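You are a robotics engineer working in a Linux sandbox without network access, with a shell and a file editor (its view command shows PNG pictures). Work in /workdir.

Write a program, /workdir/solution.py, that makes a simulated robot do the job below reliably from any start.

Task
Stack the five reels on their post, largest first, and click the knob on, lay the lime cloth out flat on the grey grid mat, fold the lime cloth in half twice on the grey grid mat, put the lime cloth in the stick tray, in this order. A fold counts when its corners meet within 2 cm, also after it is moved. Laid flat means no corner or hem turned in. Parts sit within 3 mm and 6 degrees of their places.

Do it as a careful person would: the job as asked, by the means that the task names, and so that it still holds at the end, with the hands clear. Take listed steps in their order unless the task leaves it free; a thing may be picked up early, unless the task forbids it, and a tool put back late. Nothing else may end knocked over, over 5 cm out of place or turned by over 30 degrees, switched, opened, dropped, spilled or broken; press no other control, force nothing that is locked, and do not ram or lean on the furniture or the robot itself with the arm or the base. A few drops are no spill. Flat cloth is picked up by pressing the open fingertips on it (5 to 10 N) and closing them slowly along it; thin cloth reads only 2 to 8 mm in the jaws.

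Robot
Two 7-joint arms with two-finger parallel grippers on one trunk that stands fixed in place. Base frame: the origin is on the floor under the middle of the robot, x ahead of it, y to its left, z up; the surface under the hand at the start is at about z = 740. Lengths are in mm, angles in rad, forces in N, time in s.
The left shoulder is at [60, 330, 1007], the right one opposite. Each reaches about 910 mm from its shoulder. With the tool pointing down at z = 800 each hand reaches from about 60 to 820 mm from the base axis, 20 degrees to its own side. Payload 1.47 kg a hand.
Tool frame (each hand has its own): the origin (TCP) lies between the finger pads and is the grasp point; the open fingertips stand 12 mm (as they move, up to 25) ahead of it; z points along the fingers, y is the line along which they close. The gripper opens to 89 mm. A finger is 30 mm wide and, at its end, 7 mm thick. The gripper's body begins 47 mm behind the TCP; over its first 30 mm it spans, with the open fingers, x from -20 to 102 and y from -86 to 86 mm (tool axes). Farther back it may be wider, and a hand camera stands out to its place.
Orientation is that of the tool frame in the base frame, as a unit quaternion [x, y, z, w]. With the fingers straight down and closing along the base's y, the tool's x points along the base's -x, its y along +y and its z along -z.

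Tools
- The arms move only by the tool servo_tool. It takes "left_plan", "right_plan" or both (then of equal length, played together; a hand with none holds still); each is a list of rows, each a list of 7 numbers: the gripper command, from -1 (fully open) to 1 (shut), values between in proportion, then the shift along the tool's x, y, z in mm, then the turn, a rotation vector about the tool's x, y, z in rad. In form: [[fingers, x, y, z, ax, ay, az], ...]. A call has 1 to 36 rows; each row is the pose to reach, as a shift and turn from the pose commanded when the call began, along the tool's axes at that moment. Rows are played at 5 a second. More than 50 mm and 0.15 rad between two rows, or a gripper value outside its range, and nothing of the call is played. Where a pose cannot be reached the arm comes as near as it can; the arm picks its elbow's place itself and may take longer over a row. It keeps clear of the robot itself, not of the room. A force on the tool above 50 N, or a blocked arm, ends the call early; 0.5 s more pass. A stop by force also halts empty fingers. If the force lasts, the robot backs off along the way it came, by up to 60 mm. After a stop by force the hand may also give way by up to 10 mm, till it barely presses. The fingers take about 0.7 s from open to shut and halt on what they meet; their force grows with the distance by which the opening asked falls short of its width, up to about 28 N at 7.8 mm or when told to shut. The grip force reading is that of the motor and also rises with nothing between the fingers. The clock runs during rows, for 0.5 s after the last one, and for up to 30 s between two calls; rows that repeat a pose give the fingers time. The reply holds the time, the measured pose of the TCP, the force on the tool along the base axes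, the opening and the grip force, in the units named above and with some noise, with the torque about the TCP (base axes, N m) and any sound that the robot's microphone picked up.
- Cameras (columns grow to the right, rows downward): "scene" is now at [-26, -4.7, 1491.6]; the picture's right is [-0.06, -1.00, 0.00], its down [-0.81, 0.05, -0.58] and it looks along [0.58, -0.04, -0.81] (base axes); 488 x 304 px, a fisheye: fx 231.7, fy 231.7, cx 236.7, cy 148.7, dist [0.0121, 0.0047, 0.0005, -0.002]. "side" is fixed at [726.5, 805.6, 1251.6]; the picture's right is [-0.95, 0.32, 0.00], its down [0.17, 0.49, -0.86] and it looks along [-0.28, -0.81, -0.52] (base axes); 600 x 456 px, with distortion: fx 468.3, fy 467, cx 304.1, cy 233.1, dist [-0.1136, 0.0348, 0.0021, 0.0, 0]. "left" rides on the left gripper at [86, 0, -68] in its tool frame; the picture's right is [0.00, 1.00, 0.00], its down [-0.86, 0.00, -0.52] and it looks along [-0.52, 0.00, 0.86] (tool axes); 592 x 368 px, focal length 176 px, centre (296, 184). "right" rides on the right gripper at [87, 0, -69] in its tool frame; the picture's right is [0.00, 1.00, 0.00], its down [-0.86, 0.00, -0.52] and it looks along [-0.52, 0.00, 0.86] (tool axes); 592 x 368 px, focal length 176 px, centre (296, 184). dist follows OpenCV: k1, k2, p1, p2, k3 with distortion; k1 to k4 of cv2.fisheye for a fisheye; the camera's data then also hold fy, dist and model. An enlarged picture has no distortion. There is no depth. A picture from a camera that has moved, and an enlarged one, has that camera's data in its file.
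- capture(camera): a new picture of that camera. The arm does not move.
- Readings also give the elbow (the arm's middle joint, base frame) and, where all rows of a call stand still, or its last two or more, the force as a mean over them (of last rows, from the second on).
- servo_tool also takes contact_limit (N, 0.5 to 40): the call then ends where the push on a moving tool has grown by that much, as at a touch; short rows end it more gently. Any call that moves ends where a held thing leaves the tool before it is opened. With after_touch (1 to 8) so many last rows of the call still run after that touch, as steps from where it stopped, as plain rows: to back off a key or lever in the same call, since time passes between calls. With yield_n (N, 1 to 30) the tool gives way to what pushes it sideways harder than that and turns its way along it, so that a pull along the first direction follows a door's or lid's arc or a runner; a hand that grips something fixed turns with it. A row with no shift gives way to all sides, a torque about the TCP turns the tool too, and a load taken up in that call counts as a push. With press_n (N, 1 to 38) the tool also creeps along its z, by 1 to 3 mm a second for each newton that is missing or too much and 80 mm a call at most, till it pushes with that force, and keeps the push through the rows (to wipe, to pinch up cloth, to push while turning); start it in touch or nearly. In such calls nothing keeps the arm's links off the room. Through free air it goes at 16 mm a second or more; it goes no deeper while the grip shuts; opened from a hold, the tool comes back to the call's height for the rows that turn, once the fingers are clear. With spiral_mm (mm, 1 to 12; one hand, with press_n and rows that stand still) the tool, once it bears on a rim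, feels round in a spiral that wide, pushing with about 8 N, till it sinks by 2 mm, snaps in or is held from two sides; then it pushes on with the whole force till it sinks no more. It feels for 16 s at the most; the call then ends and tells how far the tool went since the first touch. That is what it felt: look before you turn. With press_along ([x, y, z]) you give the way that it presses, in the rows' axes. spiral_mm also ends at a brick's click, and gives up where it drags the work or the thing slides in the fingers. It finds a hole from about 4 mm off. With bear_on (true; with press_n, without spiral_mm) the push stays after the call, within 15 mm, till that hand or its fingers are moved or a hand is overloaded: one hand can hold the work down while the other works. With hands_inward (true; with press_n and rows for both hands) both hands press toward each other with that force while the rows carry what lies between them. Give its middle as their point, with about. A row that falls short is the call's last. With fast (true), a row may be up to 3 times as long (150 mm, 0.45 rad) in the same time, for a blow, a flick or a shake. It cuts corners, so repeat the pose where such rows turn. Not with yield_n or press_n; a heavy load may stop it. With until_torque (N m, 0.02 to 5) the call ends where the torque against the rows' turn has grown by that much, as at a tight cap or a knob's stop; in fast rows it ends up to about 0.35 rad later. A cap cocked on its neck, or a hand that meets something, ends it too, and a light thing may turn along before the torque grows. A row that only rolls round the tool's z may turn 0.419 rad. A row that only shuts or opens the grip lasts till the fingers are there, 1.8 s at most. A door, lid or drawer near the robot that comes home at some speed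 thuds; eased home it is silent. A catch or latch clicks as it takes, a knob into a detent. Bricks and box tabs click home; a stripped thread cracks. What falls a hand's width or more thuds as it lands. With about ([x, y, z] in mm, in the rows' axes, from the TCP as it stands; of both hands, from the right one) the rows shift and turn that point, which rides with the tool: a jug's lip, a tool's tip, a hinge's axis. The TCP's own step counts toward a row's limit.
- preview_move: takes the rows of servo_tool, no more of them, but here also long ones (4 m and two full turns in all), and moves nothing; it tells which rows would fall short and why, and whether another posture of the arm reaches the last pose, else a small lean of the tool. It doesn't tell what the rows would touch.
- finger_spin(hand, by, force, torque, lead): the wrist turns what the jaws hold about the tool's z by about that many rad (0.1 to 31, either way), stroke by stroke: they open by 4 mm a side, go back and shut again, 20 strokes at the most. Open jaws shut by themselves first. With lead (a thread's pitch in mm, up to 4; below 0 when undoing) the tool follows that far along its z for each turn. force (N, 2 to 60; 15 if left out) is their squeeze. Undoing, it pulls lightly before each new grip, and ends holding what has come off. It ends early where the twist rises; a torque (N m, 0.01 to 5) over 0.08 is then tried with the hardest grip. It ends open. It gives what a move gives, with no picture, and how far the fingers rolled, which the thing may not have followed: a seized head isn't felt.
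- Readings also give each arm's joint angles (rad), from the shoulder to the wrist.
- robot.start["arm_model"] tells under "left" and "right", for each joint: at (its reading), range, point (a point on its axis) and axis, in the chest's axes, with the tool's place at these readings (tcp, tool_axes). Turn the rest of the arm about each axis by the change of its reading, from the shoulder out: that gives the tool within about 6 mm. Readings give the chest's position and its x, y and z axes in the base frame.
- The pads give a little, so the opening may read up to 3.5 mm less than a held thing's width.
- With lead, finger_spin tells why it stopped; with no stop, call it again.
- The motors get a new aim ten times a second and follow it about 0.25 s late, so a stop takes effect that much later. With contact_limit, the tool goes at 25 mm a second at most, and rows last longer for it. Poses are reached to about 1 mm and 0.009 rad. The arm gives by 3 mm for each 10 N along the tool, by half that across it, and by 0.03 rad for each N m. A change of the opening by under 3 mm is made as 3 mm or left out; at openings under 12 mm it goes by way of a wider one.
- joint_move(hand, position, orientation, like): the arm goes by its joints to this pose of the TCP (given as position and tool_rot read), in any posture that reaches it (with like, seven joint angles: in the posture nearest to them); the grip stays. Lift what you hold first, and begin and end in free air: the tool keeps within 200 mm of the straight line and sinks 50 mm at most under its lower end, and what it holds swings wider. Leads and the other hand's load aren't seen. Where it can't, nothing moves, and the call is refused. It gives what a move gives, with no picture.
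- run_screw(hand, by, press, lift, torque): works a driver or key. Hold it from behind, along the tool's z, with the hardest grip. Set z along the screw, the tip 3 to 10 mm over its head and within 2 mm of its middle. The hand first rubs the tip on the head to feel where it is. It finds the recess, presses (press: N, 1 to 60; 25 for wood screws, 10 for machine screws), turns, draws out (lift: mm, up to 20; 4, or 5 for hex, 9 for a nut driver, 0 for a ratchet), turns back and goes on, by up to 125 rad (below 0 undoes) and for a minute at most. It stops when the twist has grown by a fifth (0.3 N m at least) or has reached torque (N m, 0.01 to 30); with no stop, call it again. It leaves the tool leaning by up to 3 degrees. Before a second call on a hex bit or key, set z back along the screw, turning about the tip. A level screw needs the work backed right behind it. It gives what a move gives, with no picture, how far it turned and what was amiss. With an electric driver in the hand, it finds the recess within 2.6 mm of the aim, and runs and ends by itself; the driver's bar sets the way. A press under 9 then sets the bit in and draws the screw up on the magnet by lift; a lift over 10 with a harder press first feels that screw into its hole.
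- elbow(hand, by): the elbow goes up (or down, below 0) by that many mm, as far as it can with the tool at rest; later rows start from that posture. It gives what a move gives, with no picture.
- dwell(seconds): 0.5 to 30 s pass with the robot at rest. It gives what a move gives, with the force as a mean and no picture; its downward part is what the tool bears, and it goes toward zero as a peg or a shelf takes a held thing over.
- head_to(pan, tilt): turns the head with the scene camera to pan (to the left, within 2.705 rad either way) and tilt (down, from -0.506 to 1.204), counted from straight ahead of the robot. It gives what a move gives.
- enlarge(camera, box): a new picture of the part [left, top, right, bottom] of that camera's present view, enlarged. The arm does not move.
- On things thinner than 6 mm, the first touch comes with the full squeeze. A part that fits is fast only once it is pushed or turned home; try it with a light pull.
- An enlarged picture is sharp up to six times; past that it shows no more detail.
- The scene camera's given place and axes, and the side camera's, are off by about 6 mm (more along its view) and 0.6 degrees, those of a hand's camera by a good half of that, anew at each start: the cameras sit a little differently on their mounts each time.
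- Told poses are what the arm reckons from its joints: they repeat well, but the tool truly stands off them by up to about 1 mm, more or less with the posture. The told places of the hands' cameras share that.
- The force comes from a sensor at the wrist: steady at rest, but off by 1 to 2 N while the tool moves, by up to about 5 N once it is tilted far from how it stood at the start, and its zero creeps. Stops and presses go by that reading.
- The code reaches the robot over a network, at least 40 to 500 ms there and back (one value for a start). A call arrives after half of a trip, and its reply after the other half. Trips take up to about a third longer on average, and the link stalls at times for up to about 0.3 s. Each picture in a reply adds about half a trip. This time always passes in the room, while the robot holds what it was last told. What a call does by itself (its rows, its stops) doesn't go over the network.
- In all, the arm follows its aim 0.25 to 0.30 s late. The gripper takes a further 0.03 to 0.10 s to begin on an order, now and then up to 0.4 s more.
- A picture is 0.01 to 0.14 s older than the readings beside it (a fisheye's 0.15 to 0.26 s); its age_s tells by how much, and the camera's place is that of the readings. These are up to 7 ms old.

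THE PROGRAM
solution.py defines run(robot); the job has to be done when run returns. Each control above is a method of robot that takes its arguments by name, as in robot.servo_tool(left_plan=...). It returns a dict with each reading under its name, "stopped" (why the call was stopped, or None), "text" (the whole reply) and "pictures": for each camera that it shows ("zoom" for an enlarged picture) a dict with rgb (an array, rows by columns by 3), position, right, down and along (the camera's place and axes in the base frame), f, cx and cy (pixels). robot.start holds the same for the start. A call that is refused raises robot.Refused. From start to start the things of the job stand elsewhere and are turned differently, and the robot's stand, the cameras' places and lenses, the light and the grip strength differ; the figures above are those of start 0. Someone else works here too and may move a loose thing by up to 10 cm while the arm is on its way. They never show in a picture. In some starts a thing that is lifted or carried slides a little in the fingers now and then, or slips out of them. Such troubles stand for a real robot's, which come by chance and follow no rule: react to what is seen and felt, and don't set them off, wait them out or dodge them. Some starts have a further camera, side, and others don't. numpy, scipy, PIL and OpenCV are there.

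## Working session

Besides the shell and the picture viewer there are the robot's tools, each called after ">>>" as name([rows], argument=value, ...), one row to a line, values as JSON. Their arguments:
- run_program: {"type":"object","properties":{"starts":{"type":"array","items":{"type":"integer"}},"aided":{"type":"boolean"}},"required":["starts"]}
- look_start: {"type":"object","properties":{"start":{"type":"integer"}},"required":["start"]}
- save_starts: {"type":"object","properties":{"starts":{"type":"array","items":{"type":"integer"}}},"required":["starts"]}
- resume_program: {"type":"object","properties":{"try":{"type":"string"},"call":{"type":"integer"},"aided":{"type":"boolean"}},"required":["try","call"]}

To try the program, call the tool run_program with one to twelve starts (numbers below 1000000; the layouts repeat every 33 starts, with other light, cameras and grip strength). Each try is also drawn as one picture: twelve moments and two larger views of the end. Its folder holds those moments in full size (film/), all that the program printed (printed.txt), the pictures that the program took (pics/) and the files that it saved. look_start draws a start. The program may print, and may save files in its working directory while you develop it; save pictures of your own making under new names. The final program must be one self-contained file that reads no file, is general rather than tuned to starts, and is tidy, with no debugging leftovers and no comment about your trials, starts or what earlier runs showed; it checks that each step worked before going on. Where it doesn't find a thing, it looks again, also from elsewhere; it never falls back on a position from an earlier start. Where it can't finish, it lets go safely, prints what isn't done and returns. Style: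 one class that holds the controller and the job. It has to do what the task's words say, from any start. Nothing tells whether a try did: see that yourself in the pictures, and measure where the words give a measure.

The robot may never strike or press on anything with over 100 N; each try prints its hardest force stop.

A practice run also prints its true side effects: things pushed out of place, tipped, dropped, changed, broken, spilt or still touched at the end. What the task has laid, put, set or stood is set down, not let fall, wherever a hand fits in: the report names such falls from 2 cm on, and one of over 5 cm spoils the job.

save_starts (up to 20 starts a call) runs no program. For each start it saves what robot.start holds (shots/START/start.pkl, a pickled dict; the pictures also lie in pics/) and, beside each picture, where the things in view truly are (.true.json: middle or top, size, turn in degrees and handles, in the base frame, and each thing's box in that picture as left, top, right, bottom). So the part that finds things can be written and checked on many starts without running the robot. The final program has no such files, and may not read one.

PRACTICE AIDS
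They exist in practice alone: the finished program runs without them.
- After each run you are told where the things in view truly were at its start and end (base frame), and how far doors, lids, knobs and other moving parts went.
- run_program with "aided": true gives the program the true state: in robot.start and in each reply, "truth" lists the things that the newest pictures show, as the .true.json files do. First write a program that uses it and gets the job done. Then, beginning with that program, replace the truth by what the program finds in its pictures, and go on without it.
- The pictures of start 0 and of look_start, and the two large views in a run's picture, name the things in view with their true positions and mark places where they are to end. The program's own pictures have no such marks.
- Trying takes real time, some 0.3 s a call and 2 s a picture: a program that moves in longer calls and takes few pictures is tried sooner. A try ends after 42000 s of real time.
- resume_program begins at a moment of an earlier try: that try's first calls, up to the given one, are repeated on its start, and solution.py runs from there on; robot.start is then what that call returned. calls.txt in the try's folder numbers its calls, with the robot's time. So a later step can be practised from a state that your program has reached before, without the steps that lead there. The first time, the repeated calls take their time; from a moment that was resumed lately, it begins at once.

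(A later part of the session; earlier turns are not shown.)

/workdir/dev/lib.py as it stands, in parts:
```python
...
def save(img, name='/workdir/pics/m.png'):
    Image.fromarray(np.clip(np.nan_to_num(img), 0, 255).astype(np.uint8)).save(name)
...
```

View /workdir/pics/m.png

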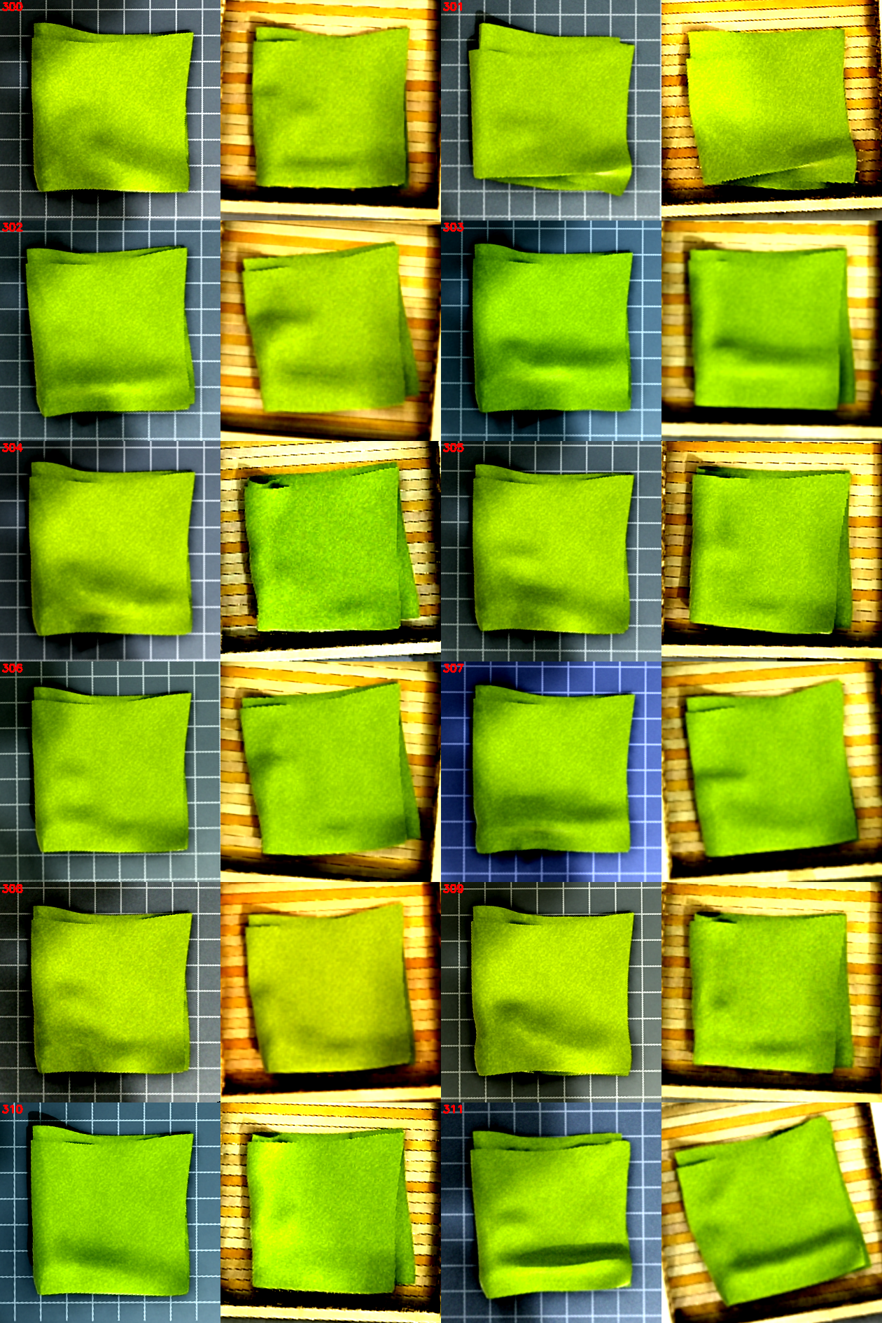

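View /workdir/runs/100_start311/film.png

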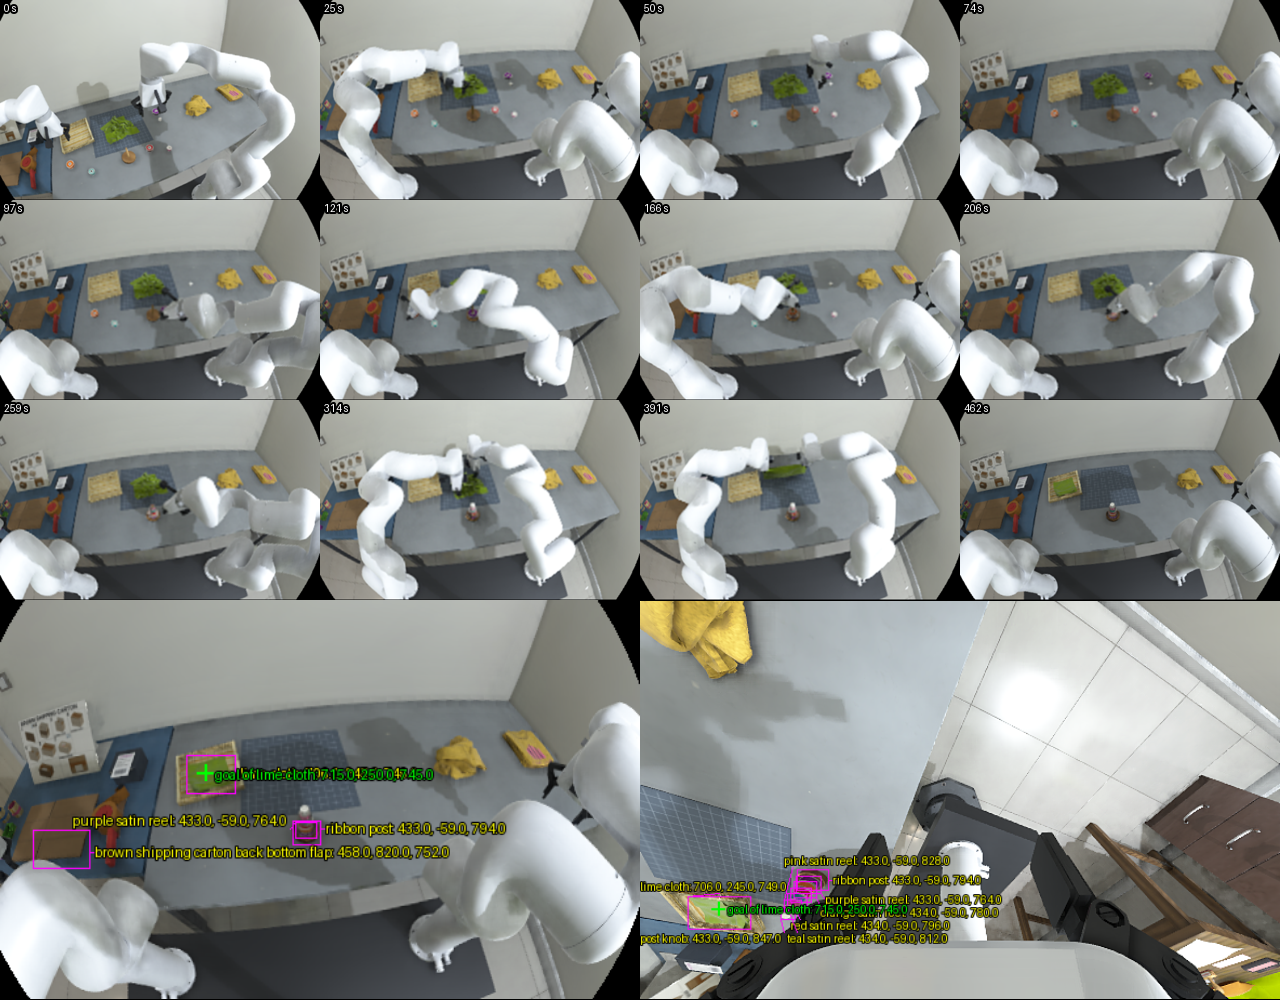

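>>> run_program(starts=[312,313,314,315,316,317,318,320,321,322,323,324])

```text
start 312: the program ran to its end; ended at 466 s after 266 calls; force stops 0; side effects: none; picture: runs/101_start312/film.png
truly, at the start (base frame, mm): ribbon post middle [496.0, 49.0, 794.0], turned -133.0 degrees; purple satin reel middle [361.0, -335.0, 748.0], turned -99.0 degrees; orange satin reel middle [366.0, 72.0, 748.0], turned -93.0 degrees; red satin reel middle [579.0, -579.0, 748.0], turned -5.0 degrees; teal satin reel middle [358.0, -22.0, 748.0], turned 149.0 degrees; pink satin reel middle [446.0, -433.0, 748.0], turned 108.0 degrees; post knob middle [632.0, -435.0, 750.0], turned 136.0 degrees; lime cloth middle [601.0, -227.0, 742.0], its own corners [[391.0, -159.0, 741.0], [529.0, -428.0, 741.0], [801.0, -294.0, 743.0], [663.0, -26.0, 745.0]], 100% lying open; grey grid mat top [635.0, -205.0, 742.0], turned 90.0 degrees; stick tray top [732.0, 137.0, 744.0], turned -91.0 degrees
truly, at the end (base frame, mm): ribbon post middle [495.0, 50.0, 794.0], turned -133.0 degrees; purple satin reel middle [496.0, 50.0, 764.0], turned -66.0 degrees; orange satin reel middle [496.0, 51.0, 780.0], turned -106.0 degrees; red satin reel middle [496.0, 51.0, 796.0], turned 61.0 degrees; teal satin reel middle [496.0, 50.0, 812.0], turned 165.0 degrees; pink satin reel middle [496.0, 50.0, 828.0], turned -122.0 degrees; post knob middle [495.0, 50.0, 847.0], turned -174.0 degrees; lime cloth middle [719.0, 134.0, 748.0], its own corners [[802.0, 66.0, 748.0], [796.0, 71.0, 745.0], [797.0, 67.0, 746.0], [789.0, 63.0, 746.0]], 27% lying open; grey grid mat top [635.0, -205.0, 742.0], turned 90.0 degrees; stick tray top [732.0, 137.0, 744.0], turned -91.0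 degrees; brown shipping carton back bottom flap middle [408.0, 670.0, 752.0], turned to 0.0 degrees (shut 90.0, open 0.0); brown shipping carton right bottom flap middle [412.0, 635.0, 745.0], turned to -0.0 degrees (shut 90.0, open 0.0); brown shipping carton back wall middle [502.0, 670.0, 752.0], turned to 178.0 degrees (shut 90.0, open 0.0)
truly, parts that move: brown shipping carton back bottom flap turns from 90 (shut) to 0 (open) degrees: 0 at the start, 0 to 0 on the way, 0 at the end; brown shipping carton right bottom flap turns from 90 (shut) to 0 (open) degrees: -0 at the start, -0 to -0 on the way, -0 at the end; brown shipping carton back wall turns from 90 (shut) to 0 (open) degrees: 178 at the start, 178 to 178 on the way, 178 at the end; brown shipping carton front bottom flap turns from 90 (shut) to 0 (open) degrees: 0 at the start, 0 to 0 on the way, 0 at the end; brown shipping carton left bottom flap turns from 90 (shut) to 0 (open) degrees: 0 at the start, 0 to 0 on the way, 0 at the end; brown shipping carton right wall turns from 90 (shut) to 0 (open) degrees: 2 at the start, 2 to 2 on the way, 2 at the end; brown shipping carton right top flap turns from 90 (shut) to 0 (open) degrees: -0 at the start, -0 to -0 on the way, -0 at the end

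start 313: the program ran to its end; ended at 433 s after 270 calls; force stops 0; side effects: none; picture: runs/101_start313/film.png
truly, at the start (base frame, mm): ribbon post middle [441.0, 197.0, 794.0], turned 55.0 degrees; purple satin reel middle [856.0, -390.0, 748.0], turned -75.0 degrees; orange satin reel middle [402.0, 66.0, 748.0], turned -162.0 degrees; red satin reel middle [355.0, -183.0, 748.0], turned 61.0 degrees; teal satin reel middle [544.0, 325.0, 748.0], turned -123.0 degrees; pink satin reel middle [520.0, -343.0, 748.0], turned -98.0 degrees; post knob middle [662.0, -358.0, 750.0], turned -53.0 degrees; lime cloth middle [739.0, -88.0, 742.0], its own corners [[566.0, 51.0, 743.0], [600.0, -249.0, 743.0], [902.0, -221.0, 741.0], [868.0, 79.0, 745.0]], 100% lying open; grey grid mat top [685.0, -105.0, 742.0], turned 90.0 degrees; stick tray top [766.0, 254.0, 744.0], turned -89.0 degrees; yellow painting t-shirt middle [640.0, -719.0, 765.0], its own corners (two of the hem, then the upper outer ends) [[630.0, -742.0, 741.0], [624.0, -719.0, 793.0], [590.0, -803.0, 741.0], [600.0, -623.0, 741.0]], the middle of its top edge [767.0, -780.0, 747.0], 21% lying open; stick tray middle [766.0, 254.0, 752.0], turned -89.0 degrees
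truly, at the end (base frame, mm): ribbon post middle [440.0, 195.0, 794.0], turned 56.0 degrees; purple satin reel middle [440.0, 195.0, 764.0], turned -16.0 degrees; orange satin reel middle [439.0, 195.0, 780.0], turned -158.0 degrees; red satin reel middle [439.0, 195.0, 796.0], turned 126.0 degrees; teal satin reel middle [440.0, 194.0, 812.0], turned -123.0 degrees; pink satin reel middle [440.0, 194.0, 828.0], turned -42.0 degrees; post knob middle [440.0, 195.0, 847.0], turned -13.0 degrees; lime cloth middle [761.0, 251.0, 747.0], its own corners [[848.0, 187.0, 748.0], [840.0, 192.0, 745.0], [840.0, 190.0, 746.0], [835.0, 183.0, 746.0]], 27% lying open; grey grid mat top [685.0, -105.0, 742.0], turned 90.0 degrees; stick tray top [766.0, 254.0, 744.0], turned -89.0 degrees; brown shipping carton right bottom flap middle [462.0, 735.0, 745.0], turned to -0.0 degrees (shut 90.0, open 0.0); brown shipping carton back bottom flap middle [458.0, 770.0, 752.0], turned to 0.0 degrees (shut 90.0, open 0.0)
truly, parts that move: brown shipping carton right bottom flap turns from 90 (shut) to 0 (open) degrees: -0 at the start, -0 to -0 on the way, -0 at the end; brown shipping carton back bottom flap turns from 90 (shut) to 0 (open) degrees: 0 at the start, 0 to 0 on the way, 0 at the end; brown shipping carton right top flap turns from 90 (shut) to 0 (open) degrees: -0 at the start, -0 to -0 on the way, -0 at the end; brown shipping carton back top flap turns from 90 (shut) to 0 (open) degrees: 0 at the start, 0 to 0 on the way, 0 at the end

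start 314: the program ran to its end; ended at 400 s after 263 calls; force stops 0; side effects: none; picture: runs/101_start314/film.png
truly, at the start (base frame, mm): ribbon post middle [361.0, -120.0, 794.0], turned 106.0 degrees; purple satin reel middle [393.0, -262.0, 748.0], turned -172.0 degrees; orange satin reel middle [491.0, 93.0, 748.0], turned 95.0 degrees; red satin reel middle [664.0, -470.0, 748.0], turned -99.0 degrees; teal satin reel middle [390.0, 224.0, 748.0], turned 98.0 degrees; pink satin reel middle [461.0, -257.0, 748.0], turned 70.0 degrees; post knob middle [433.0, -359.0, 750.0], turned 24.0 degrees; lime cloth middle [677.0, -177.0, 742.0], its own corners [[498.0, -45.0, 743.0], [545.0, -344.0, 743.0], [846.0, -303.0, 743.0], [799.0, -5.0, 745.0]], 100% lying open; grey grid mat top [685.0, -205.0, 742.0], turned 90.0 degrees; stick tray top [738.0, 141.0, 744.0], turned -85.0 degrees; stick tray middle [738.0, 141.0, 752.0], turned -85.0 degrees; red tape gun middle [516.0, 444.0, 769.0], turned 10.0 degrees
truly, at the end (base frame, mm): ribbon post middle [361.0, -121.0, 794.0], turned 106.0 degrees; purple satin reel middle [361.0, -121.0, 764.0], turned 176.0 degrees; orange satin reel middle [361.0, -121.0, 780.0], turned 106.0 degrees; red satin reel middle [361.0, -121.0, 796.0], turned -30.0 degrees; teal satin reel middle [361.0, -121.0, 812.0], turned 93.0 degrees; pink satin reel middle [361.0, -120.0, 828.0], turned 70.0 degrees; post knob middle [361.0, -121.0, 847.0], turned 20.0 degrees; lime cloth middle [725.0, 142.0, 747.0], its own corners [[803.0, 75.0, 748.0], [808.0, 81.0, 745.0], [808.0, 78.0, 746.0], [793.0, 77.0, 747.0]], 27% lying open; grey grid mat top [685.0, -205.0, 742.0], turned 90.0 degrees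; stick tray top [738.0, 141.0, 744.0], turned -85.0 degrees; brown shipping carton back bottom flap middle [458.0, 670.0, 752.0], turned to 0.0 degrees (shut 90.0, open 0.0); brown shipping carton right bottom flap middle [462.0, 635.0, 745.0], turned to -0.0 degrees (shut 90.0, open 0.0)
truly, parts that move: brown shipping carton back bottom flap turns from 90 (shut) to 0 (open) degrees: 0 at the start, 0 to 0 on the way, 0 at the end; brown shipping carton right bottom flap turns from 90 (shut) to 0 (open) degrees: -0 at the start, -0 to -0 on the way, -0 at the end; brown shipping carton right top flap turns from 90 (shut) to 0 (open) degrees: -0 at the start, -0 to -0 on the way, -0 at the end; brown shipping carton back top flap turns from 90 (shut) to 0 (open) degrees: 0 at the start, 0 to 0 on the way, 0 at the end

start 315: the program ran to its end; ended at 403 s after 263 calls; force stops 0; side effects: none; picture: runs/101_start315/film.png
truly, at the start (base frame, mm): ribbon post middle [446.0, -254.0, 794.0], turned -83.0 degrees; purple satin reel middle [573.0, -582.0, 748.0], turned -124.0 degrees; orange satin reel middle [359.0, -8.0, 748.0], turned 4.0 degrees; red satin reel middle [705.0, -574.0, 748.0], turned -8.0 degrees; teal satin reel middle [565.0, 114.0, 748.0], turned 121.0 degrees; pink satin reel middle [472.0, -477.0, 748.0], turned -93.0 degrees; post knob middle [585.0, -464.0, 750.0], turned -1.0 degrees; lime cloth middle [689.0, -234.0, 742.0], its own corners [[512.0, -100.0, 743.0], [555.0, -399.0, 743.0], [856.0, -362.0, 743.0], [813.0, -63.0, 745.0]], 100% lying open; grey grid mat top [685.0, -255.0, 742.0], turned 90.0 degrees; stick tray top [735.0, 70.0, 744.0], turned -90.0 degrees; stick tray middle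 [735.0, 70.0, 752.0], turned -90.0 degrees
truly, at the end (base frame, mm): ribbon post middle [448.0, -254.0, 794.0], turned -83.0 degrees; purple satin reel middle [448.0, -254.0, 764.0], turned -48.0 degrees; orange satin reel middle [448.0, -253.0, 780.0], turned -8.0 degrees; red satin reel middle [449.0, -253.0, 796.0], turned 44.0 degrees; teal satin reel middle [449.0, -253.0, 812.0], turned 110.0 degrees; pink satin reel middle [449.0, -254.0, 828.0], turned 17.0 degrees; post knob middle [448.0, -254.0, 847.0], turned 55.0 degrees; lime cloth middle [715.0, 67.0, 747.0], its own corners [[795.0, -7.0, 747.0], [787.0, 0.0, 745.0], [786.0, -2.0, 745.0], [787.0, -6.0, 746.0]], 27% lying open; grey grid mat top [685.0, -255.0, 742.0], turned 90.0 degrees; stick tray top [735.0, 70.0, 744.0], turned -90.0 degrees; brown shipping carton back bottom flap middle [458.0, 620.0, 752.0], turned to 0.0 degrees (shut 90.0, open 0.0); brown shipping carton right bottom flap middle [462.0, 585.0, 745.0], turned to -0.0 degrees (shut 90.0, open 0.0); brown shipping carton front bottom flap middle [458.0, 790.0, 742.0], turned to 0.0 degrees (shut 90.0, open 0.0)
truly, parts that move: brown shipping carton back bottom flap turns from 90 (shut) to 0 (open) degrees: 0 at the start, 0 to 0 on the way, 0 at the end; brown shipping carton right bottom flap turns from 90 (shut) to 0 (open) degrees: -0 at the start, -0 to -0 on the way, -0 at the end; brown shipping carton front bottom flap turns from 90 (shut) to 0 (open) degrees: 0 at the start, 0 to 0 on the way, 0 at the end; brown shipping carton left bottom flap turns from 90 (shut) to 0 (open) degrees: 0 at the start, 0 to 0 on the way, 0 at the end; brown shipping carton right top flap turns from 90 (shut) to 0 (open) degrees: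 -0 at the start, -0 to -0 on the way, -0 at the end

start 316: the program ran to its end; ended at 404 s after 263 calls; force stops 0; side effects: none; picture: runs/101_start316/film.png
truly, at the start (base frame, mm): ribbon post middle [381.0, -161.0, 794.0], turned -79.0 degrees; purple satin reel middle [400.0, -346.0, 748.0], turned -32.0 degrees; orange satin reel middle [400.0, 155.0, 748.0], turned 39.0 degrees; red satin reel middle [386.0, -506.0, 748.0], turned -175.0 degrees; teal satin reel middle [487.0, 138.0, 748.0], turned -142.0 degrees; pink satin reel middle [623.0, -517.0, 748.0], turned 162.0 degrees; post knob middle [659.0, -446.0, 750.0], turned -150.0 degrees; lime cloth middle [635.0, -229.0, 742.0], its own corners [[490.0, -60.0, 743.0], [468.0, -362.0, 743.0], [771.0, -390.0, 743.0], [793.0, -89.0, 745.0]], 100% lying open; grey grid mat top [635.0, -205.0, 742.0], turned 90.0 degrees; stick tray top [733.0, 136.0, 744.0], turned -94.0 degrees
truly, at the end (base frame, mm): ribbon post middle [380.0, -163.0, 794.0], turned -78.0 degrees; purple satin reel middle [380.0, -162.0, 764.0], turned -27.0 degrees; orange satin reel middle [380.0, -162.0, 780.0], turned 51.0 degrees; red satin reel middle [380.0, -162.0, 796.0], turned 10.0 degrees; teal satin reel middle [380.0, -162.0, 812.0], turned -121.0 degrees; pink satin reel middle [380.0, -162.0, 828.0], turned -114.0 degrees; post knob middle [380.0, -163.0, 847.0], turned -71.0 degrees; lime cloth middle [718.0, 138.0, 748.0], its own corners [[788.0, 57.0, 747.0], [783.0, 63.0, 745.0], [784.0, 61.0, 746.0], [773.0, 57.0, 746.0]], 27% lying open; grey grid mat top [635.0, -205.0, 742.0], turned 90.0 degrees; stick tray top [733.0, 136.0, 744.0], turned -94.0 degrees;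 brown shipping carton back bottom flap middle [408.0, 670.0, 752.0], turned to 0.0 degrees (shut 90.0, open 0.0); brown shipping carton right bottom flap middle [412.0, 635.0, 745.0], turned to -0.0 degrees (shut 90.0, open 0.0); brown shipping carton back wall middle [502.0, 670.0, 752.0], turned to 178.0 degrees (shut 90.0, open 0.0); brown shipping carton front bottom flap middle [408.0, 840.0, 742.0], turned to 0.0 degrees (shut 90.0, open 0.0)
truly, parts that move: brown shipping carton back bottom flap turns from 90 (shut) to 0 (open) degrees: 0 at the start, 0 to 0 on the way, 0 at the end; brown shipping carton right bottom flap turns from 90 (shut) to 0 (open) degrees: -0 at the start, -0 to -0 on the way, -0 at the end; brown shipping carton back wall turns from 90 (shut) to 0 (open) degrees: 178 at the start, 178 to 178 on the way, 178 at the end; brown shipping carton front bottom flap turns from 90 (shut) to 0 (open) degrees: 0 at the start, 0 to 0 on the way, 0 at the end; brown shipping carton left bottom flap turns from 90 (shut) to 0 (open) degrees: 0 at the start, 0 to 0 on the way, 0 at the end; brown shipping carton right wall turns from 90 (shut) to 0 (open) degrees: 2 at the start, 2 to 2 on the way, 2 at the end; brown shipping carton right top flap turns from 90 (shut) to 0 (open) degrees: -0 at the start, -0 to -0 on the way, -0 at the end

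start 317: the program ran to its end; ended at 514 s after 297 calls; force stops 0; side effects: none; picture: runs/101_start317/film.png
truly, at the start (base frame, mm): ribbon post middle [435.0, 60.0, 796.0], turned -76.0 degrees; purple satin reel middle [653.0, -374.0, 748.0], turned -37.0 degrees; orange satin reel middle [523.0, 171.0, 748.0], turned -86.0 degrees; red satin reel middle [356.0, -84.0, 748.0], turned -81.0 degrees; teal satin reel middle [445.0, 289.0, 748.0], turned -83.0 degrees; pink satin reel middle [861.0, -256.0, 748.0], turned -114.0 degrees; post knob middle [352.0, -408.0, 750.0], turned -128.0 degrees; lime cloth middle [658.0, -146.0, 742.0], its own corners [[457.0, -54.0, 743.0], [563.0, -337.0, 741.0], [849.0, -236.0, 741.0], [743.0, 47.0, 745.0]], 100% lying open; grey grid mat top [635.0, -105.0, 742.0], turned 90.0 degrees; stick tray top [701.0, 238.0, 744.0], turned -98.0 degrees; stick tray middle [701.0, 238.0, 752.0], turned -98.0 degrees
truly, at the end (base frame, mm): ribbon post middle [430.0, 58.0, 795.0], turned -72.0 degrees; purple satin reel middle [430.0, 57.0, 765.0], turned 18.0 degrees; orange satin reel middle [430.0, 58.0, 781.0], turned -100.0 degrees; red satin reel middle [429.0, 58.0, 797.0], turned -59.0 degrees; teal satin reel middle [428.0, 58.0, 813.0], turned -95.0 degrees; pink satin reel middle [428.0, 57.0, 829.0], turned -77.0 degrees; post knob middle [428.0, 58.0, 848.0], turned -99.0 degrees; lime cloth middle [688.0, 241.0, 748.0], its own corners [[762.0, 161.0, 748.0], [753.0, 169.0, 745.0], [751.0, 162.0, 745.0], [747.0, 162.0, 746.0]], 27% lying open; grey grid mat top [635.0, -105.0, 742.0], turned 90.0 degrees; stick tray top [701.0, 238.0, 744.0], turned -98.0 degrees; brown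 shipping carton right bottom flap middle [412.0, 735.0, 745.0], turned to -0.0 degrees (shut 90.0, open 0.0); brown shipping carton back bottom flap middle [408.0, 770.0, 752.0], turned to 0.0 degrees (shut 90.0, open 0.0); red tape gun middle [466.0, 544.0, 769.0], turned 10.0 degrees
truly, parts that move: brown shipping carton right bottom flap turns from 90 (shut) to 0 (open) degrees: -0 at the start, -0 to -0 on the way, -0 at the end; brown shipping carton back bottom flap turns from 90 (shut) to 0 (open) degrees: 0 at the start, 0 to 0 on the way, 0 at the end; brown shipping carton back wall turns from 90 (shut) to 0 (open) degrees: 178 at the start, 178 to 178 on the way, 178 at the end; brown shipping carton right top flap turns from 90 (shut) to 0 (open) degrees: -0 at the start, -0 to -0 on the way, -0 at the end

start 318: the program ran to its end; ended at 508 s after 281 calls; force stops 0; side effects: none; picture: runs/101_start318/film.png
truly, at the start (base frame, mm): ribbon post middle [347.0, 21.0, 794.0], turned 173.0 degrees; purple satin reel middle [508.0, -354.0, 748.0], turned 118.0 degrees; orange satin reel middle [338.0, 195.0, 748.0], turned -85.0 degrees; red satin reel middle [355.0, -192.0, 748.0], turned 7.0 degrees; teal satin reel middle [517.0, 346.0, 748.0], turned 27.0 degrees; pink satin reel middle [639.0, -334.0, 748.0], turned -146.0 degrees; post knob middle [577.0, -296.0, 750.0], turned 92.0 degrees; lime cloth middle [607.0, -84.0, 742.0], its own corners [[404.0, 4.0, 741.0], [516.0, -277.0, 741.0], [800.0, -170.0, 743.0], [688.0, 110.0, 745.0]], 100% lying open; grey grid mat top [635.0, -55.0, 742.0], turned 90.0 degrees; stick tray top [736.0, 294.0, 744.0], turned -91.0 degrees
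truly, at the end (base frame, mm): ribbon post middle [346.0, 21.0, 794.0], turned 172.0 degrees; purple satin reel middle [346.0, 21.0, 764.0], turned -178.0 degrees; orange satin reel middle [346.0, 21.0, 780.0], turned -98.0 degrees; red satin reel middle [346.0, 22.0, 796.0], turned 20.0 degrees; teal satin reel middle [346.0, 22.0, 812.0], turned -23.0 degrees; pink satin reel middle [346.0, 22.0, 828.0], turned -102.0 degrees; post knob middle [346.0, 21.0, 847.0], turned 147.0 degrees; lime cloth middle [727.0, 293.0, 748.0], its own corners [[811.0, 226.0, 748.0], [802.0, 231.0, 745.0], [801.0, 225.0, 745.0], [801.0, 223.0, 746.0]], 27% lying open; grey grid mat top [635.0, -55.0, 742.0], turned 90.0 degrees; stick tray top [736.0, 294.0, 744.0], turned -91.0 degrees; brown shipping carton right bottom flap middle [412.0, 785.0, 745.0], turned to -0.0 degrees (shut 90.0, open 0.0); red tape gun middle [466.0, 594.0, 769.0], turned 10.0 degrees; brown shipping carton back bottom flap middle [408.0, 820.0, 752.0], turned to 0.0 degrees (shut 90.0, open 0.0)
truly, parts that move: brown shipping carton right bottom flap turns from 90 (shut) to 0 (open) degrees: -0 at the start, -0 to -0 on the way, -0 at the end; brown shipping carton back bottom flap turns from 90 (shut) to 0 (open) degrees: 0 at the start, 0 to 0 on the way, 0 at the end; brown shipping carton right top flap turns from 90 (shut) to 0 (open) degrees: -0 at the start, -0 to -0 on the way, -0 at the end

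start 320: the program ran to its end; ended at 452 s after 286 calls; force stops 0; side effects: none; picture: runs/101_start320/film.png
truly, at the start (base frame, mm): ribbon post middle [498.0, 167.0, 794.0], turned 51.0 degrees; purple satin reel middle [648.0, -529.0, 748.0], turned -128.0 degrees; orange satin reel middle [436.0, -114.0, 749.0], turned -13.0 degrees; red satin reel middle [330.0, -198.0, 748.0], turned 79.0 degrees; teal satin reel middle [410.0, 65.0, 748.0], turned 4.0 degrees; pink satin reel middle [701.0, -427.0, 748.0], turned -45.0 degrees; post knob middle [373.0, -319.0, 750.0], turned 112.0 degrees; lime cloth middle [638.0, -185.0, 742.0], its own corners [[454.0, -62.0, 743.0], [515.0, -358.0, 741.0], [812.0, -303.0, 743.0], [752.0, -7.0, 745.0]], 100% lying open; grey grid mat top [635.0, -155.0, 742.0], turned 90.0 degrees; stick tray top [689.0, 183.0, 744.0], turned -90.0 degrees; stick tray middle [689.0, 183.0, 752.0], turned -90.0 degrees; red tape gun middle [466.0, 494.0, 769.0], turned 10.0 degrees
truly, at the end (base frame, mm): ribbon post middle [499.0, 167.0, 794.0], turned 51.0 degrees; purple satin reel middle [500.0, 166.0, 764.0], turned -58.0 degrees; orange satin reel middle [499.0, 166.0, 780.0], turned 17.0 degrees; red satin reel middle [499.0, 166.0, 796.0], turned 121.0 degrees; teal satin reel middle [499.0, 167.0, 812.0], turned 4.0 degrees; pink satin reel middle [499.0, 167.0, 828.0], turned 27.0 degrees; post knob middle [499.0, 167.0, 847.0], turned 136.0 degrees; lime cloth middle [674.0, 180.0, 748.0], its own corners [[759.0, 113.0, 747.0], [751.0, 119.0, 745.0], [752.0, 116.0, 746.0], [745.0, 111.0, 746.0]], 27% lying open; grey grid mat top [635.0, -155.0, 742.0], turned 90.0 degrees; stick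 tray top [689.0, 183.0, 744.0], turned -90.0 degrees; brown shipping carton back bottom flap middle [408.0, 720.0, 752.0], turned to 0.0 degrees (shut 90.0, open 0.0); brown shipping carton right bottom flap middle [412.0, 685.0, 745.0], turned to -0.0 degrees (shut 90.0, open 0.0); red tape gun middle [466.0, 494.0, 769.0], turned 10.0 degrees; brown shipping carton back wall middle [502.0, 720.0, 752.0], turned to 178.0 degrees (shut 90.0, open 0.0)
truly, parts that move: brown shipping carton back bottom flap turns from 90 (shut) to 0 (open) degrees: 0 at the start, 0 to 0 on the way, 0 at the end; brown shipping carton right bottom flap turns from 90 (shut) to 0 (open) degrees: -0 at the start, -0 to -0 on the way, -0 at the end; brown shipping carton back wall turns from 90 (shut) to 0 (open) degrees: 178 at the start, 178 to 178 on the way, 178 at the end; brown shipping carton right top flap turns from 90 (shut) to 0 (open) degrees: -0 at the start, -0 to -0 on the way, -0 at the end; brown shipping carton back top flap turns from 90 (shut) to 0 (open) degrees: 0 at the start, 0 to 0 on the way, 0 at the end

start 321: the program ran to its end; ended at 440 s after 283 calls; force stops 0; side effects: none; picture: runs/101_start321/film.png
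truly, at the start (base frame, mm): ribbon post middle [403.0, 239.0, 794.0], turned -21.0 degrees; purple satin reel middle [418.0, -137.0, 748.0], turned 74.0 degrees; orange satin reel middle [428.0, 348.0, 748.0], turned -56.0 degrees; red satin reel middle [392.0, -28.0, 748.0], turned 98.0 degrees; teal satin reel middle [502.0, 220.0, 748.0], turned 122.0 degrees; pink satin reel middle [402.0, -341.0, 748.0], turned -4.0 degrees; post knob middle [612.0, -297.0, 750.0], turned 24.0 degrees; lime cloth middle [647.0, -66.0, 742.0], its own corners [[445.0, 26.0, 743.0], [552.0, -257.0, 741.0], [838.0, -156.0, 742.0], [731.0, 127.0, 745.0]], 100% lying open; grey grid mat top [635.0, -55.0, 742.0], turned 90.0 degrees; stick tray top [697.0, 287.0, 744.0], turned -84.0 degrees; stick tray middle [697.0, 287.0, 752.0], turned -84.0 degrees
truly, at the end (base frame, mm): ribbon post middle [404.0, 239.0, 794.0], turned -21.0 degrees; purple satin reel middle [404.0, 239.0, 764.0], turned 152.0 degrees; orange satin reel middle [404.0, 238.0, 780.0], turned -33.0 degrees; red satin reel middle [404.0, 238.0, 796.0], turned 170.0 degrees; teal satin reel middle [404.0, 238.0, 812.0], turned 100.0 degrees; pink satin reel middle [404.0, 238.0, 828.0], turned 85.0 degrees; post knob middle [404.0, 239.0, 847.0], turned 80.0 degrees; lime cloth middle [685.0, 284.0, 748.0], its own corners [[776.0, 227.0, 747.0], [768.0, 231.0, 745.0], [768.0, 228.0, 746.0], [764.0, 225.0, 746.0]], 27% lying open; grey grid mat top [635.0, -55.0, 742.0], turned 90.0 degrees; stick tray top [697.0, 287.0, 744.0], turned -84.0 degrees; brown shipping carton right bottom flap middle [412.0, 785.0, 745.0], turned to -0.0 degrees (shut 90.0, open 0.0); red tape gun middle [466.0, 594.0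, 769.0], turned 10.0 degrees; brown shipping carton back bottom flap middle [408.0, 820.0, 752.0], turned to 0.0 degrees (shut 90.0, open 0.0)
truly, parts that move: brown shipping carton right bottom flap turns from 90 (shut) to 0 (open) degrees: -0 at the start, -0 to -0 on the way, -0 at the end; brown shipping carton back bottom flap turns from 90 (shut) to 0 (open) degrees: 0 at the start, 0 to 0 on the way, 0 at the end; brown shipping carton right top flap turns from 90 (shut) to 0 (open) degrees: -0 at the start, -0 to -0 on the way, -0 at the end; brown shipping carton right wall turns from 90 (shut) to 0 (open) degrees: 2 at the start, 2 to 2 on the way, 2 at the end

start 322: the program ran to its end; ended at 475 s after 264 calls; force stops 0; side effects: none; picture: runs/101_start322/film.png
truly, at the start (base frame, mm): ribbon post middle [421.0, 17.0, 794.0], turned 49.0 degrees; purple satin reel middle [843.0, -373.0, 748.0], turned 139.0 degrees; orange satin reel middle [486.0, 150.0, 748.0], turned -52.0 degrees; red satin reel middle [452.0, -397.0, 748.0], turned 21.0 degrees; teal satin reel middle [374.0, 204.0, 748.0], turned -35.0 degrees; pink satin reel middle [459.0, -284.0, 748.0], turned 67.0 degrees; post knob middle [685.0, -377.0, 750.0], turned 138.0 degrees; lime cloth middle [698.0, -117.0, 742.0], its own corners [[499.0, -19.0, 743.0], [597.0, -305.0, 742.0], [886.0, -213.0, 743.0], [789.0, 73.0, 745.0]], 100% lying open; grey grid mat top [685.0, -105.0, 742.0], turned 90.0 degrees; stick tray top [731.0, 225.0, 744.0], turned -93.0 degrees; stick tray middle [731.0, 225.0, 752.0], turned -93.0 degrees
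truly, at the end (base frame, mm): ribbon post middle [421.0, 16.0, 794.0], turned 49.0 degrees; purple satin reel middle [420.0, 16.0, 764.0], turned -174.0 degrees; orange satin reel middle [420.0, 16.0, 780.0], turned -56.0 degrees; red satin reel middle [420.0, 16.0, 796.0], turned 149.0 degrees; teal satin reel middle [420.0, 16.0, 812.0], turned -52.0 degrees; pink satin reel middle [420.0, 16.0, 828.0], turned 84.0 degrees; post knob middle [421.0, 16.0, 847.0], turned -172.0 degrees; lime cloth middle [718.0, 227.0, 748.0], its own corners [[791.0, 151.0, 748.0], [791.0, 154.0, 745.0], [791.0, 151.0, 746.0], [778.0, 154.0, 747.0]], 29% lying open; grey grid mat top [685.0, -105.0, 742.0], turned 90.0 degrees; stick tray top [731.0, 225.0, 744.0], turned -93.0 degrees; brown shipping carton right bottom flap middle [462.0, 735.0, 745.0], turned to -0.0 degrees (shut 90.0, open 0.0); brown shipping carton back bottom flap middle [458.0, 770.0, 752.0], turned to 0.0 degrees (shut 90.0, open 0.0)
truly, parts that move: brown shipping carton right bottom flap turns from 90 (shut) to 0 (open) degrees: -0 at the start, -0 to -0 on the way, -0 at the end; brown shipping carton back bottom flap turns from 90 (shut) to 0 (open) degrees: 0 at the start, 0 to 0 on the way, 0 at the end; brown shipping carton right top flap turns from 90 (shut) to 0 (open) degrees: -0 at the start, -0 to -0 on the way, -0 at the end

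start 323: the program ran to its end; ended at 494 s after 282 calls; force stops 0; side effects: none; picture: runs/101_start323/film.png
truly, at the start (base frame, mm): ribbon post middle [398.0, -158.0, 794.0], turned 105.0 degrees; purple satin reel middle [882.0, -304.0, 748.0], turned 32.0 degrees; orange satin reel middle [383.0, 9.0, 748.0], turned -22.0 degrees; red satin reel middle [321.0, -265.0, 748.0], turned 156.0 degrees; teal satin reel middle [494.0, 87.0, 748.0], turned -157.0 degrees; pink satin reel middle [550.0, -495.0, 748.0], turned 30.0 degrees; post knob middle [729.0, -546.0, 750.0], turned 110.0 degrees; lime cloth middle [655.0, -234.0, 742.0], its own corners [[454.0, -142.0, 743.0], [560.0, -425.0, 741.0], [846.0, -324.0, 741.0], [740.0, -41.0, 745.0]], 100% lying open; grey grid mat top [635.0, -205.0, 742.0], turned 90.0 degrees; stick tray top [676.0, 125.0, 744.0], turned -92.0 degrees; stick tray middle [676.0, 125.0, 752.0], turned -92.0 degrees
truly, at the end (base frame, mm): ribbon post middle [399.0, -158.0, 794.0], turned 105.0 degrees; purple satin reel middle [399.0, -158.0, 764.0], turned 97.0 degrees; orange satin reel middle [399.0, -158.0, 780.0], turned 28.0 degrees; red satin reel middle [399.0, -157.0, 796.0], turned 167.0 degrees; teal satin reel middle [399.0, -157.0, 812.0], turned -155.0 degrees; pink satin reel middle [399.0, -157.0, 828.0], turned 97.0 degrees; post knob middle [399.0, -158.0, 847.0], turned 167.0 degrees; lime cloth middle [664.0, 122.0, 747.0], its own corners [[741.0, 47.0, 748.0], [735.0, 53.0, 745.0], [737.0, 50.0, 746.0], [726.0, 46.0, 747.0]], 27% lying open; grey grid mat top [635.0, -205.0, 742.0], turned 90.0 degrees; stick tray top [676.0, 125.0, 744.0], turned -92.0 degrees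; brown shipping carton back bottom flap middle [408.0, 670.0, 752.0], turned to 0.0 degrees (shut 90.0, open 0.0); brown shipping carton back wall middle [502.0, 670.0, 752.0], turned to 178.0 degrees (shut 90.0, open 0.0)
truly, parts that move: brown shipping carton back bottom flap turns from 90 (shut) to 0 (open) degrees: 0 at the start, 0 to 0 on the way, 0 at the end; brown shipping carton back wall turns from 90 (shut) to 0 (open) degrees: 178 at the start, 178 to 178 on the way, 178 at the end; brown shipping carton front bottom flap turns from 90 (shut) to 0 (open) degrees: 0 at the start, 0 to 0 on the way, 0 at the end; brown shipping carton left bottom flap turns from 90 (shut) to 0 (open) degrees: 0 at the start, 0 to 0 on the way, 0 at the end; brown shipping carton right bottom flap turns from 90 (shut) to 0 (open) degrees: -0 at the start, -0 to -0 on the way, -0 at the end; brown shipping carton right wall turns from 90 (shut) to 0 (open) degrees: 2 at the start, 2 to 2 on the way, 2 at the end; brown shipping carton right top flap turns from 90 (shut) to 0 (open) degrees: -0 at the start, -0 to -0 on the way, -0 at the end

start 324: the program ran to its end; ended at 474 s after 301 calls; force stops 0; side effects: none; picture: runs/101_start324/film.png
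truly, at the start (base frame, mm): ribbon post middle [396.0, -38.0, 794.0], turned -177.0 degrees; purple satin reel middle [541.0, -501.0, 748.0], turned 142.0 degrees; orange satin reel middle [464.0, 53.0, 748.0], turned 159.0 degrees; red satin reel middle [727.0, -457.0, 748.0], turned -161.0 degrees; teal satin reel middle [432.0, 162.0, 748.0], turned 38.0 degrees; pink satin reel middle [394.0, -276.0, 748.0], turned -139.0 degrees; post knob middle [580.0, -425.0, 750.0], turned 94.0 degrees; lime cloth middle [622.0, -207.0, 754.0], its own corners [[525.0, -123.0, 743.0], [541.0, -335.0, 743.0], [730.0, -275.0, 743.0], [668.0, -84.0, 743.0]], 45% lying open; grey grid mat top [635.0, -205.0, 742.0], turned 90.0 degrees; stick tray top [657.0, 69.0, 745.0], turned 162.0 degrees; stick tray middle [657.0, 69.0, 753.0], turned 162.0 degrees
truly, at the end (base frame, mm): ribbon post middle [398.0, -35.0, 794.0], turned -178.0 degrees; purple satin reel middle [399.0, -34.0, 764.0], turned -159.0 degrees; orange satin reel middle [398.0, -35.0, 780.0], turned 144.0 degrees; red satin reel middle [398.0, -34.0, 796.0], turned -111.0 degrees; teal satin reel middle [399.0, -34.0, 812.0], turned 26.0 degrees; pink satin reel middle [399.0, -34.0, 828.0], turned -127.0 degrees; post knob middle [398.0, -35.0, 847.0], turned 150.0 degrees; lime cloth middle [648.0, 73.0, 749.0], its own corners [[702.0, -16.0, 749.0], [696.0, -14.0, 746.0], [696.0, -15.0, 747.0], [690.0, -17.0, 748.0]], 27% lying open; grey grid mat top [635.0, -205.0, 742.0], turned 90.0 degrees; stick tray top [657.0, 69.0, 745.0], turned 162.0 degrees; brown shipping carton back bottom flap middle [408.0, 670.0, 752.0], turned to 0.0 degrees (shut 90.0, open 0.0); brown shipping carton right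 bottom flap middle [412.0, 635.0, 745.0], turned to -0.0 degrees (shut 90.0, open 0.0); brown shipping carton back wall middle [502.0, 670.0, 752.0], turned to 178.0 degrees (shut 90.0, open 0.0); brown shipping carton front bottom flap middle [408.0, 840.0, 742.0], turned to 0.0 degrees (shut 90.0, open 0.0)
truly, parts that move: brown shipping carton back bottom flap turns from 90 (shut) to 0 (open) degrees: 0 at the start, 0 to 0 on the way, 0 at the end; brown shipping carton right bottom flap turns from 90 (shut) to 0 (open) degrees: -0 at the start, -0 to -0 on the way, -0 at the end; brown shipping carton back wall turns from 90 (shut) to 0 (open) degrees: 178 at the start, 178 to 178 on the way, 178 at the end; brown shipping carton front bottom flap turns from 90 (shut) to 0 (open) degrees: 0 at the start, 0 to 0 on the way, 0 at the end; brown shipping carton left bottom flap turns from 90 (shut) to 0 (open) degrees: 0 at the start, 0 to 0 on the way, 0 at the end; brown shipping carton right wall turns from 90 (shut) to 0 (open) degrees: 2 at the start, 2 to 2 on the way, 2 at the end
```

```bash
cd /workdir && cat > dev/again.py <<'E'
import sys,glob,re
from PIL import Image, ImageDraw
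rows=[]
for d in sorted(glob.glob('/workdir/runs/%s_start*'%sys.argv[1])):
    calls=[l.split() for l in open(d+'/calls.txt') if l[0].isdigit()]
    heads=[int(c[0]) for c in calls if c[-1]=='head_to'][1:-1]
    pics=sorted(glob.glob(d+'/pics/*_zoom.png'),key=lambda f:int(f.split('/')[-1].split('_')[0]))
    enl=[int(c[0]) for c in calls if c[-1]=='enlarge']
    for h in heads:
        k=sum(e<h for e in enl); print(d[-3:],h,[c[-1][:5] for c in calls[h-11:h]])
        row=Image.new('RGB',(5*220,170))
        for i,f in enumerate(pics[k-3:k]+pics[k+6:k+8]):
            im=Image.open(f).convert('RGB'); im.thumbnail((220,170)); row.paste(im,(i*220,0))
        ImageDraw.Draw(row).text((2,2),d[-3:],fill=(255,0,0)); rows.append(row)
out=Image.new('RGB',(1100,170*len(rows)))
for i,r in enumerate(rows): out.paste(r,(0,170*i))
out.save('/workdir/pics/m.png')
E
python3 dev/again.py 100
```

```text
303 128 ['enlar', 'enlar', 'servo', 'servo', 'servo', 'servo', 'joint', 'servo', 'servo', 'joint', 'head_']
306 62 ['enlar', 'enlar', 'servo', 'servo', 'servo', 'servo', 'joint', 'servo', 'servo', 'joint', 'head_']
306 190 ['servo', 'enlar', 'servo', 'servo', 'joint', 'servo', 'enlar', 'enlar', 'servo', 'joint', 'head_']
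308 152 ['enlar', 'enlar', 'servo', 'servo', 'servo', 'servo', 'joint', 'servo', 'servo', 'joint', 'head_']
```

View /workdir/pics/m.png

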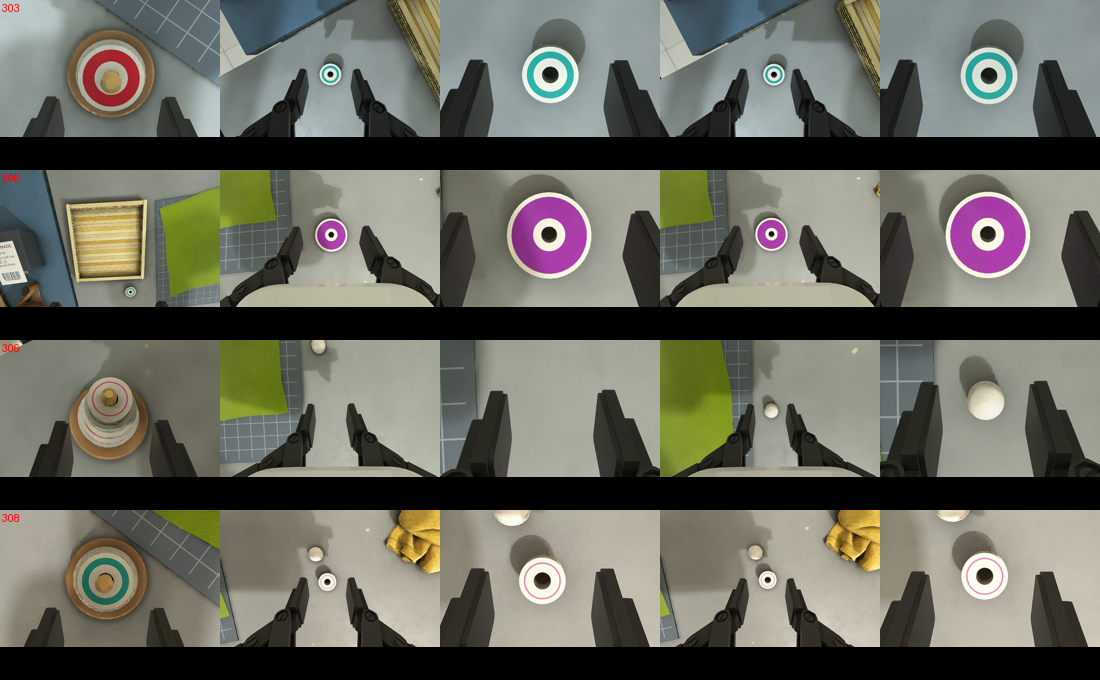

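```bash
cd /workdir && cmp solution.py dev/final_100.py && echo same && cat dev/again.py && python3 dev/again.py 101; ls -la pics/m.png
```

```text
same
import sys,glob,re
from PIL import Image, ImageDraw
rows=[]
for d in sorted(glob.glob('/workdir/runs/%s_start*'%sys.argv[1])):
    calls=[l.split() for l in open(d+'/calls.txt') if l[0].isdigit()]
    heads=[int(c[0]) for c in calls if c[-1]=='head_to'][1:-1]
    pics=sorted(glob.glob(d+'/pics/*_zoom.png'),key=lambda f:int(f.split('/')[-1].split('_')[0]))
    enl=[int(c[0]) for c in calls if c[-1]=='enlarge']
    for h in heads:
        k=sum(e<h for e in enl); print(d[-3:],h,[c[-1][:5] for c in calls[h-11:h]])
        row=Image.new('RGB',(5*220,170))
        for i,f in enumerate(pics[k-3:k]+pics[k+6:k+8]):
            im=Image.open(f).convert('RGB'); im.thumbnail((220,170)); row.paste(im,(i*220,0))
        ImageDraw.Draw(row).text((2,2),d[-3:],fill=(255,0,0)); rows.append(row)
out=Image.new('RGB',(1100,170*len(rows)))
for i,r in enumerate(rows): out.paste(r,(0,170*i))
out.save('/workdir/pics/m.png')
320 150 ['enlar', 'enlar', 'servo', 'servo', 'servo', 'servo', 'joint', 'servo', 'servo', 'joint', 'head_']
323 78 ['servo', 'enlar', 'servo', 'servo', 'joint', 'servo', 'enlar', 'enlar', 'servo', 'joint', 'head_']
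324 170 ['enlar', 'servo', 'joint', 'servo', 'joint', 'servo', 'enlar', 'enlar', 'servo', 'joint', 'head_']
-rw-r--r-- 1 agent agent 530563 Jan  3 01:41 pics/m.png
```

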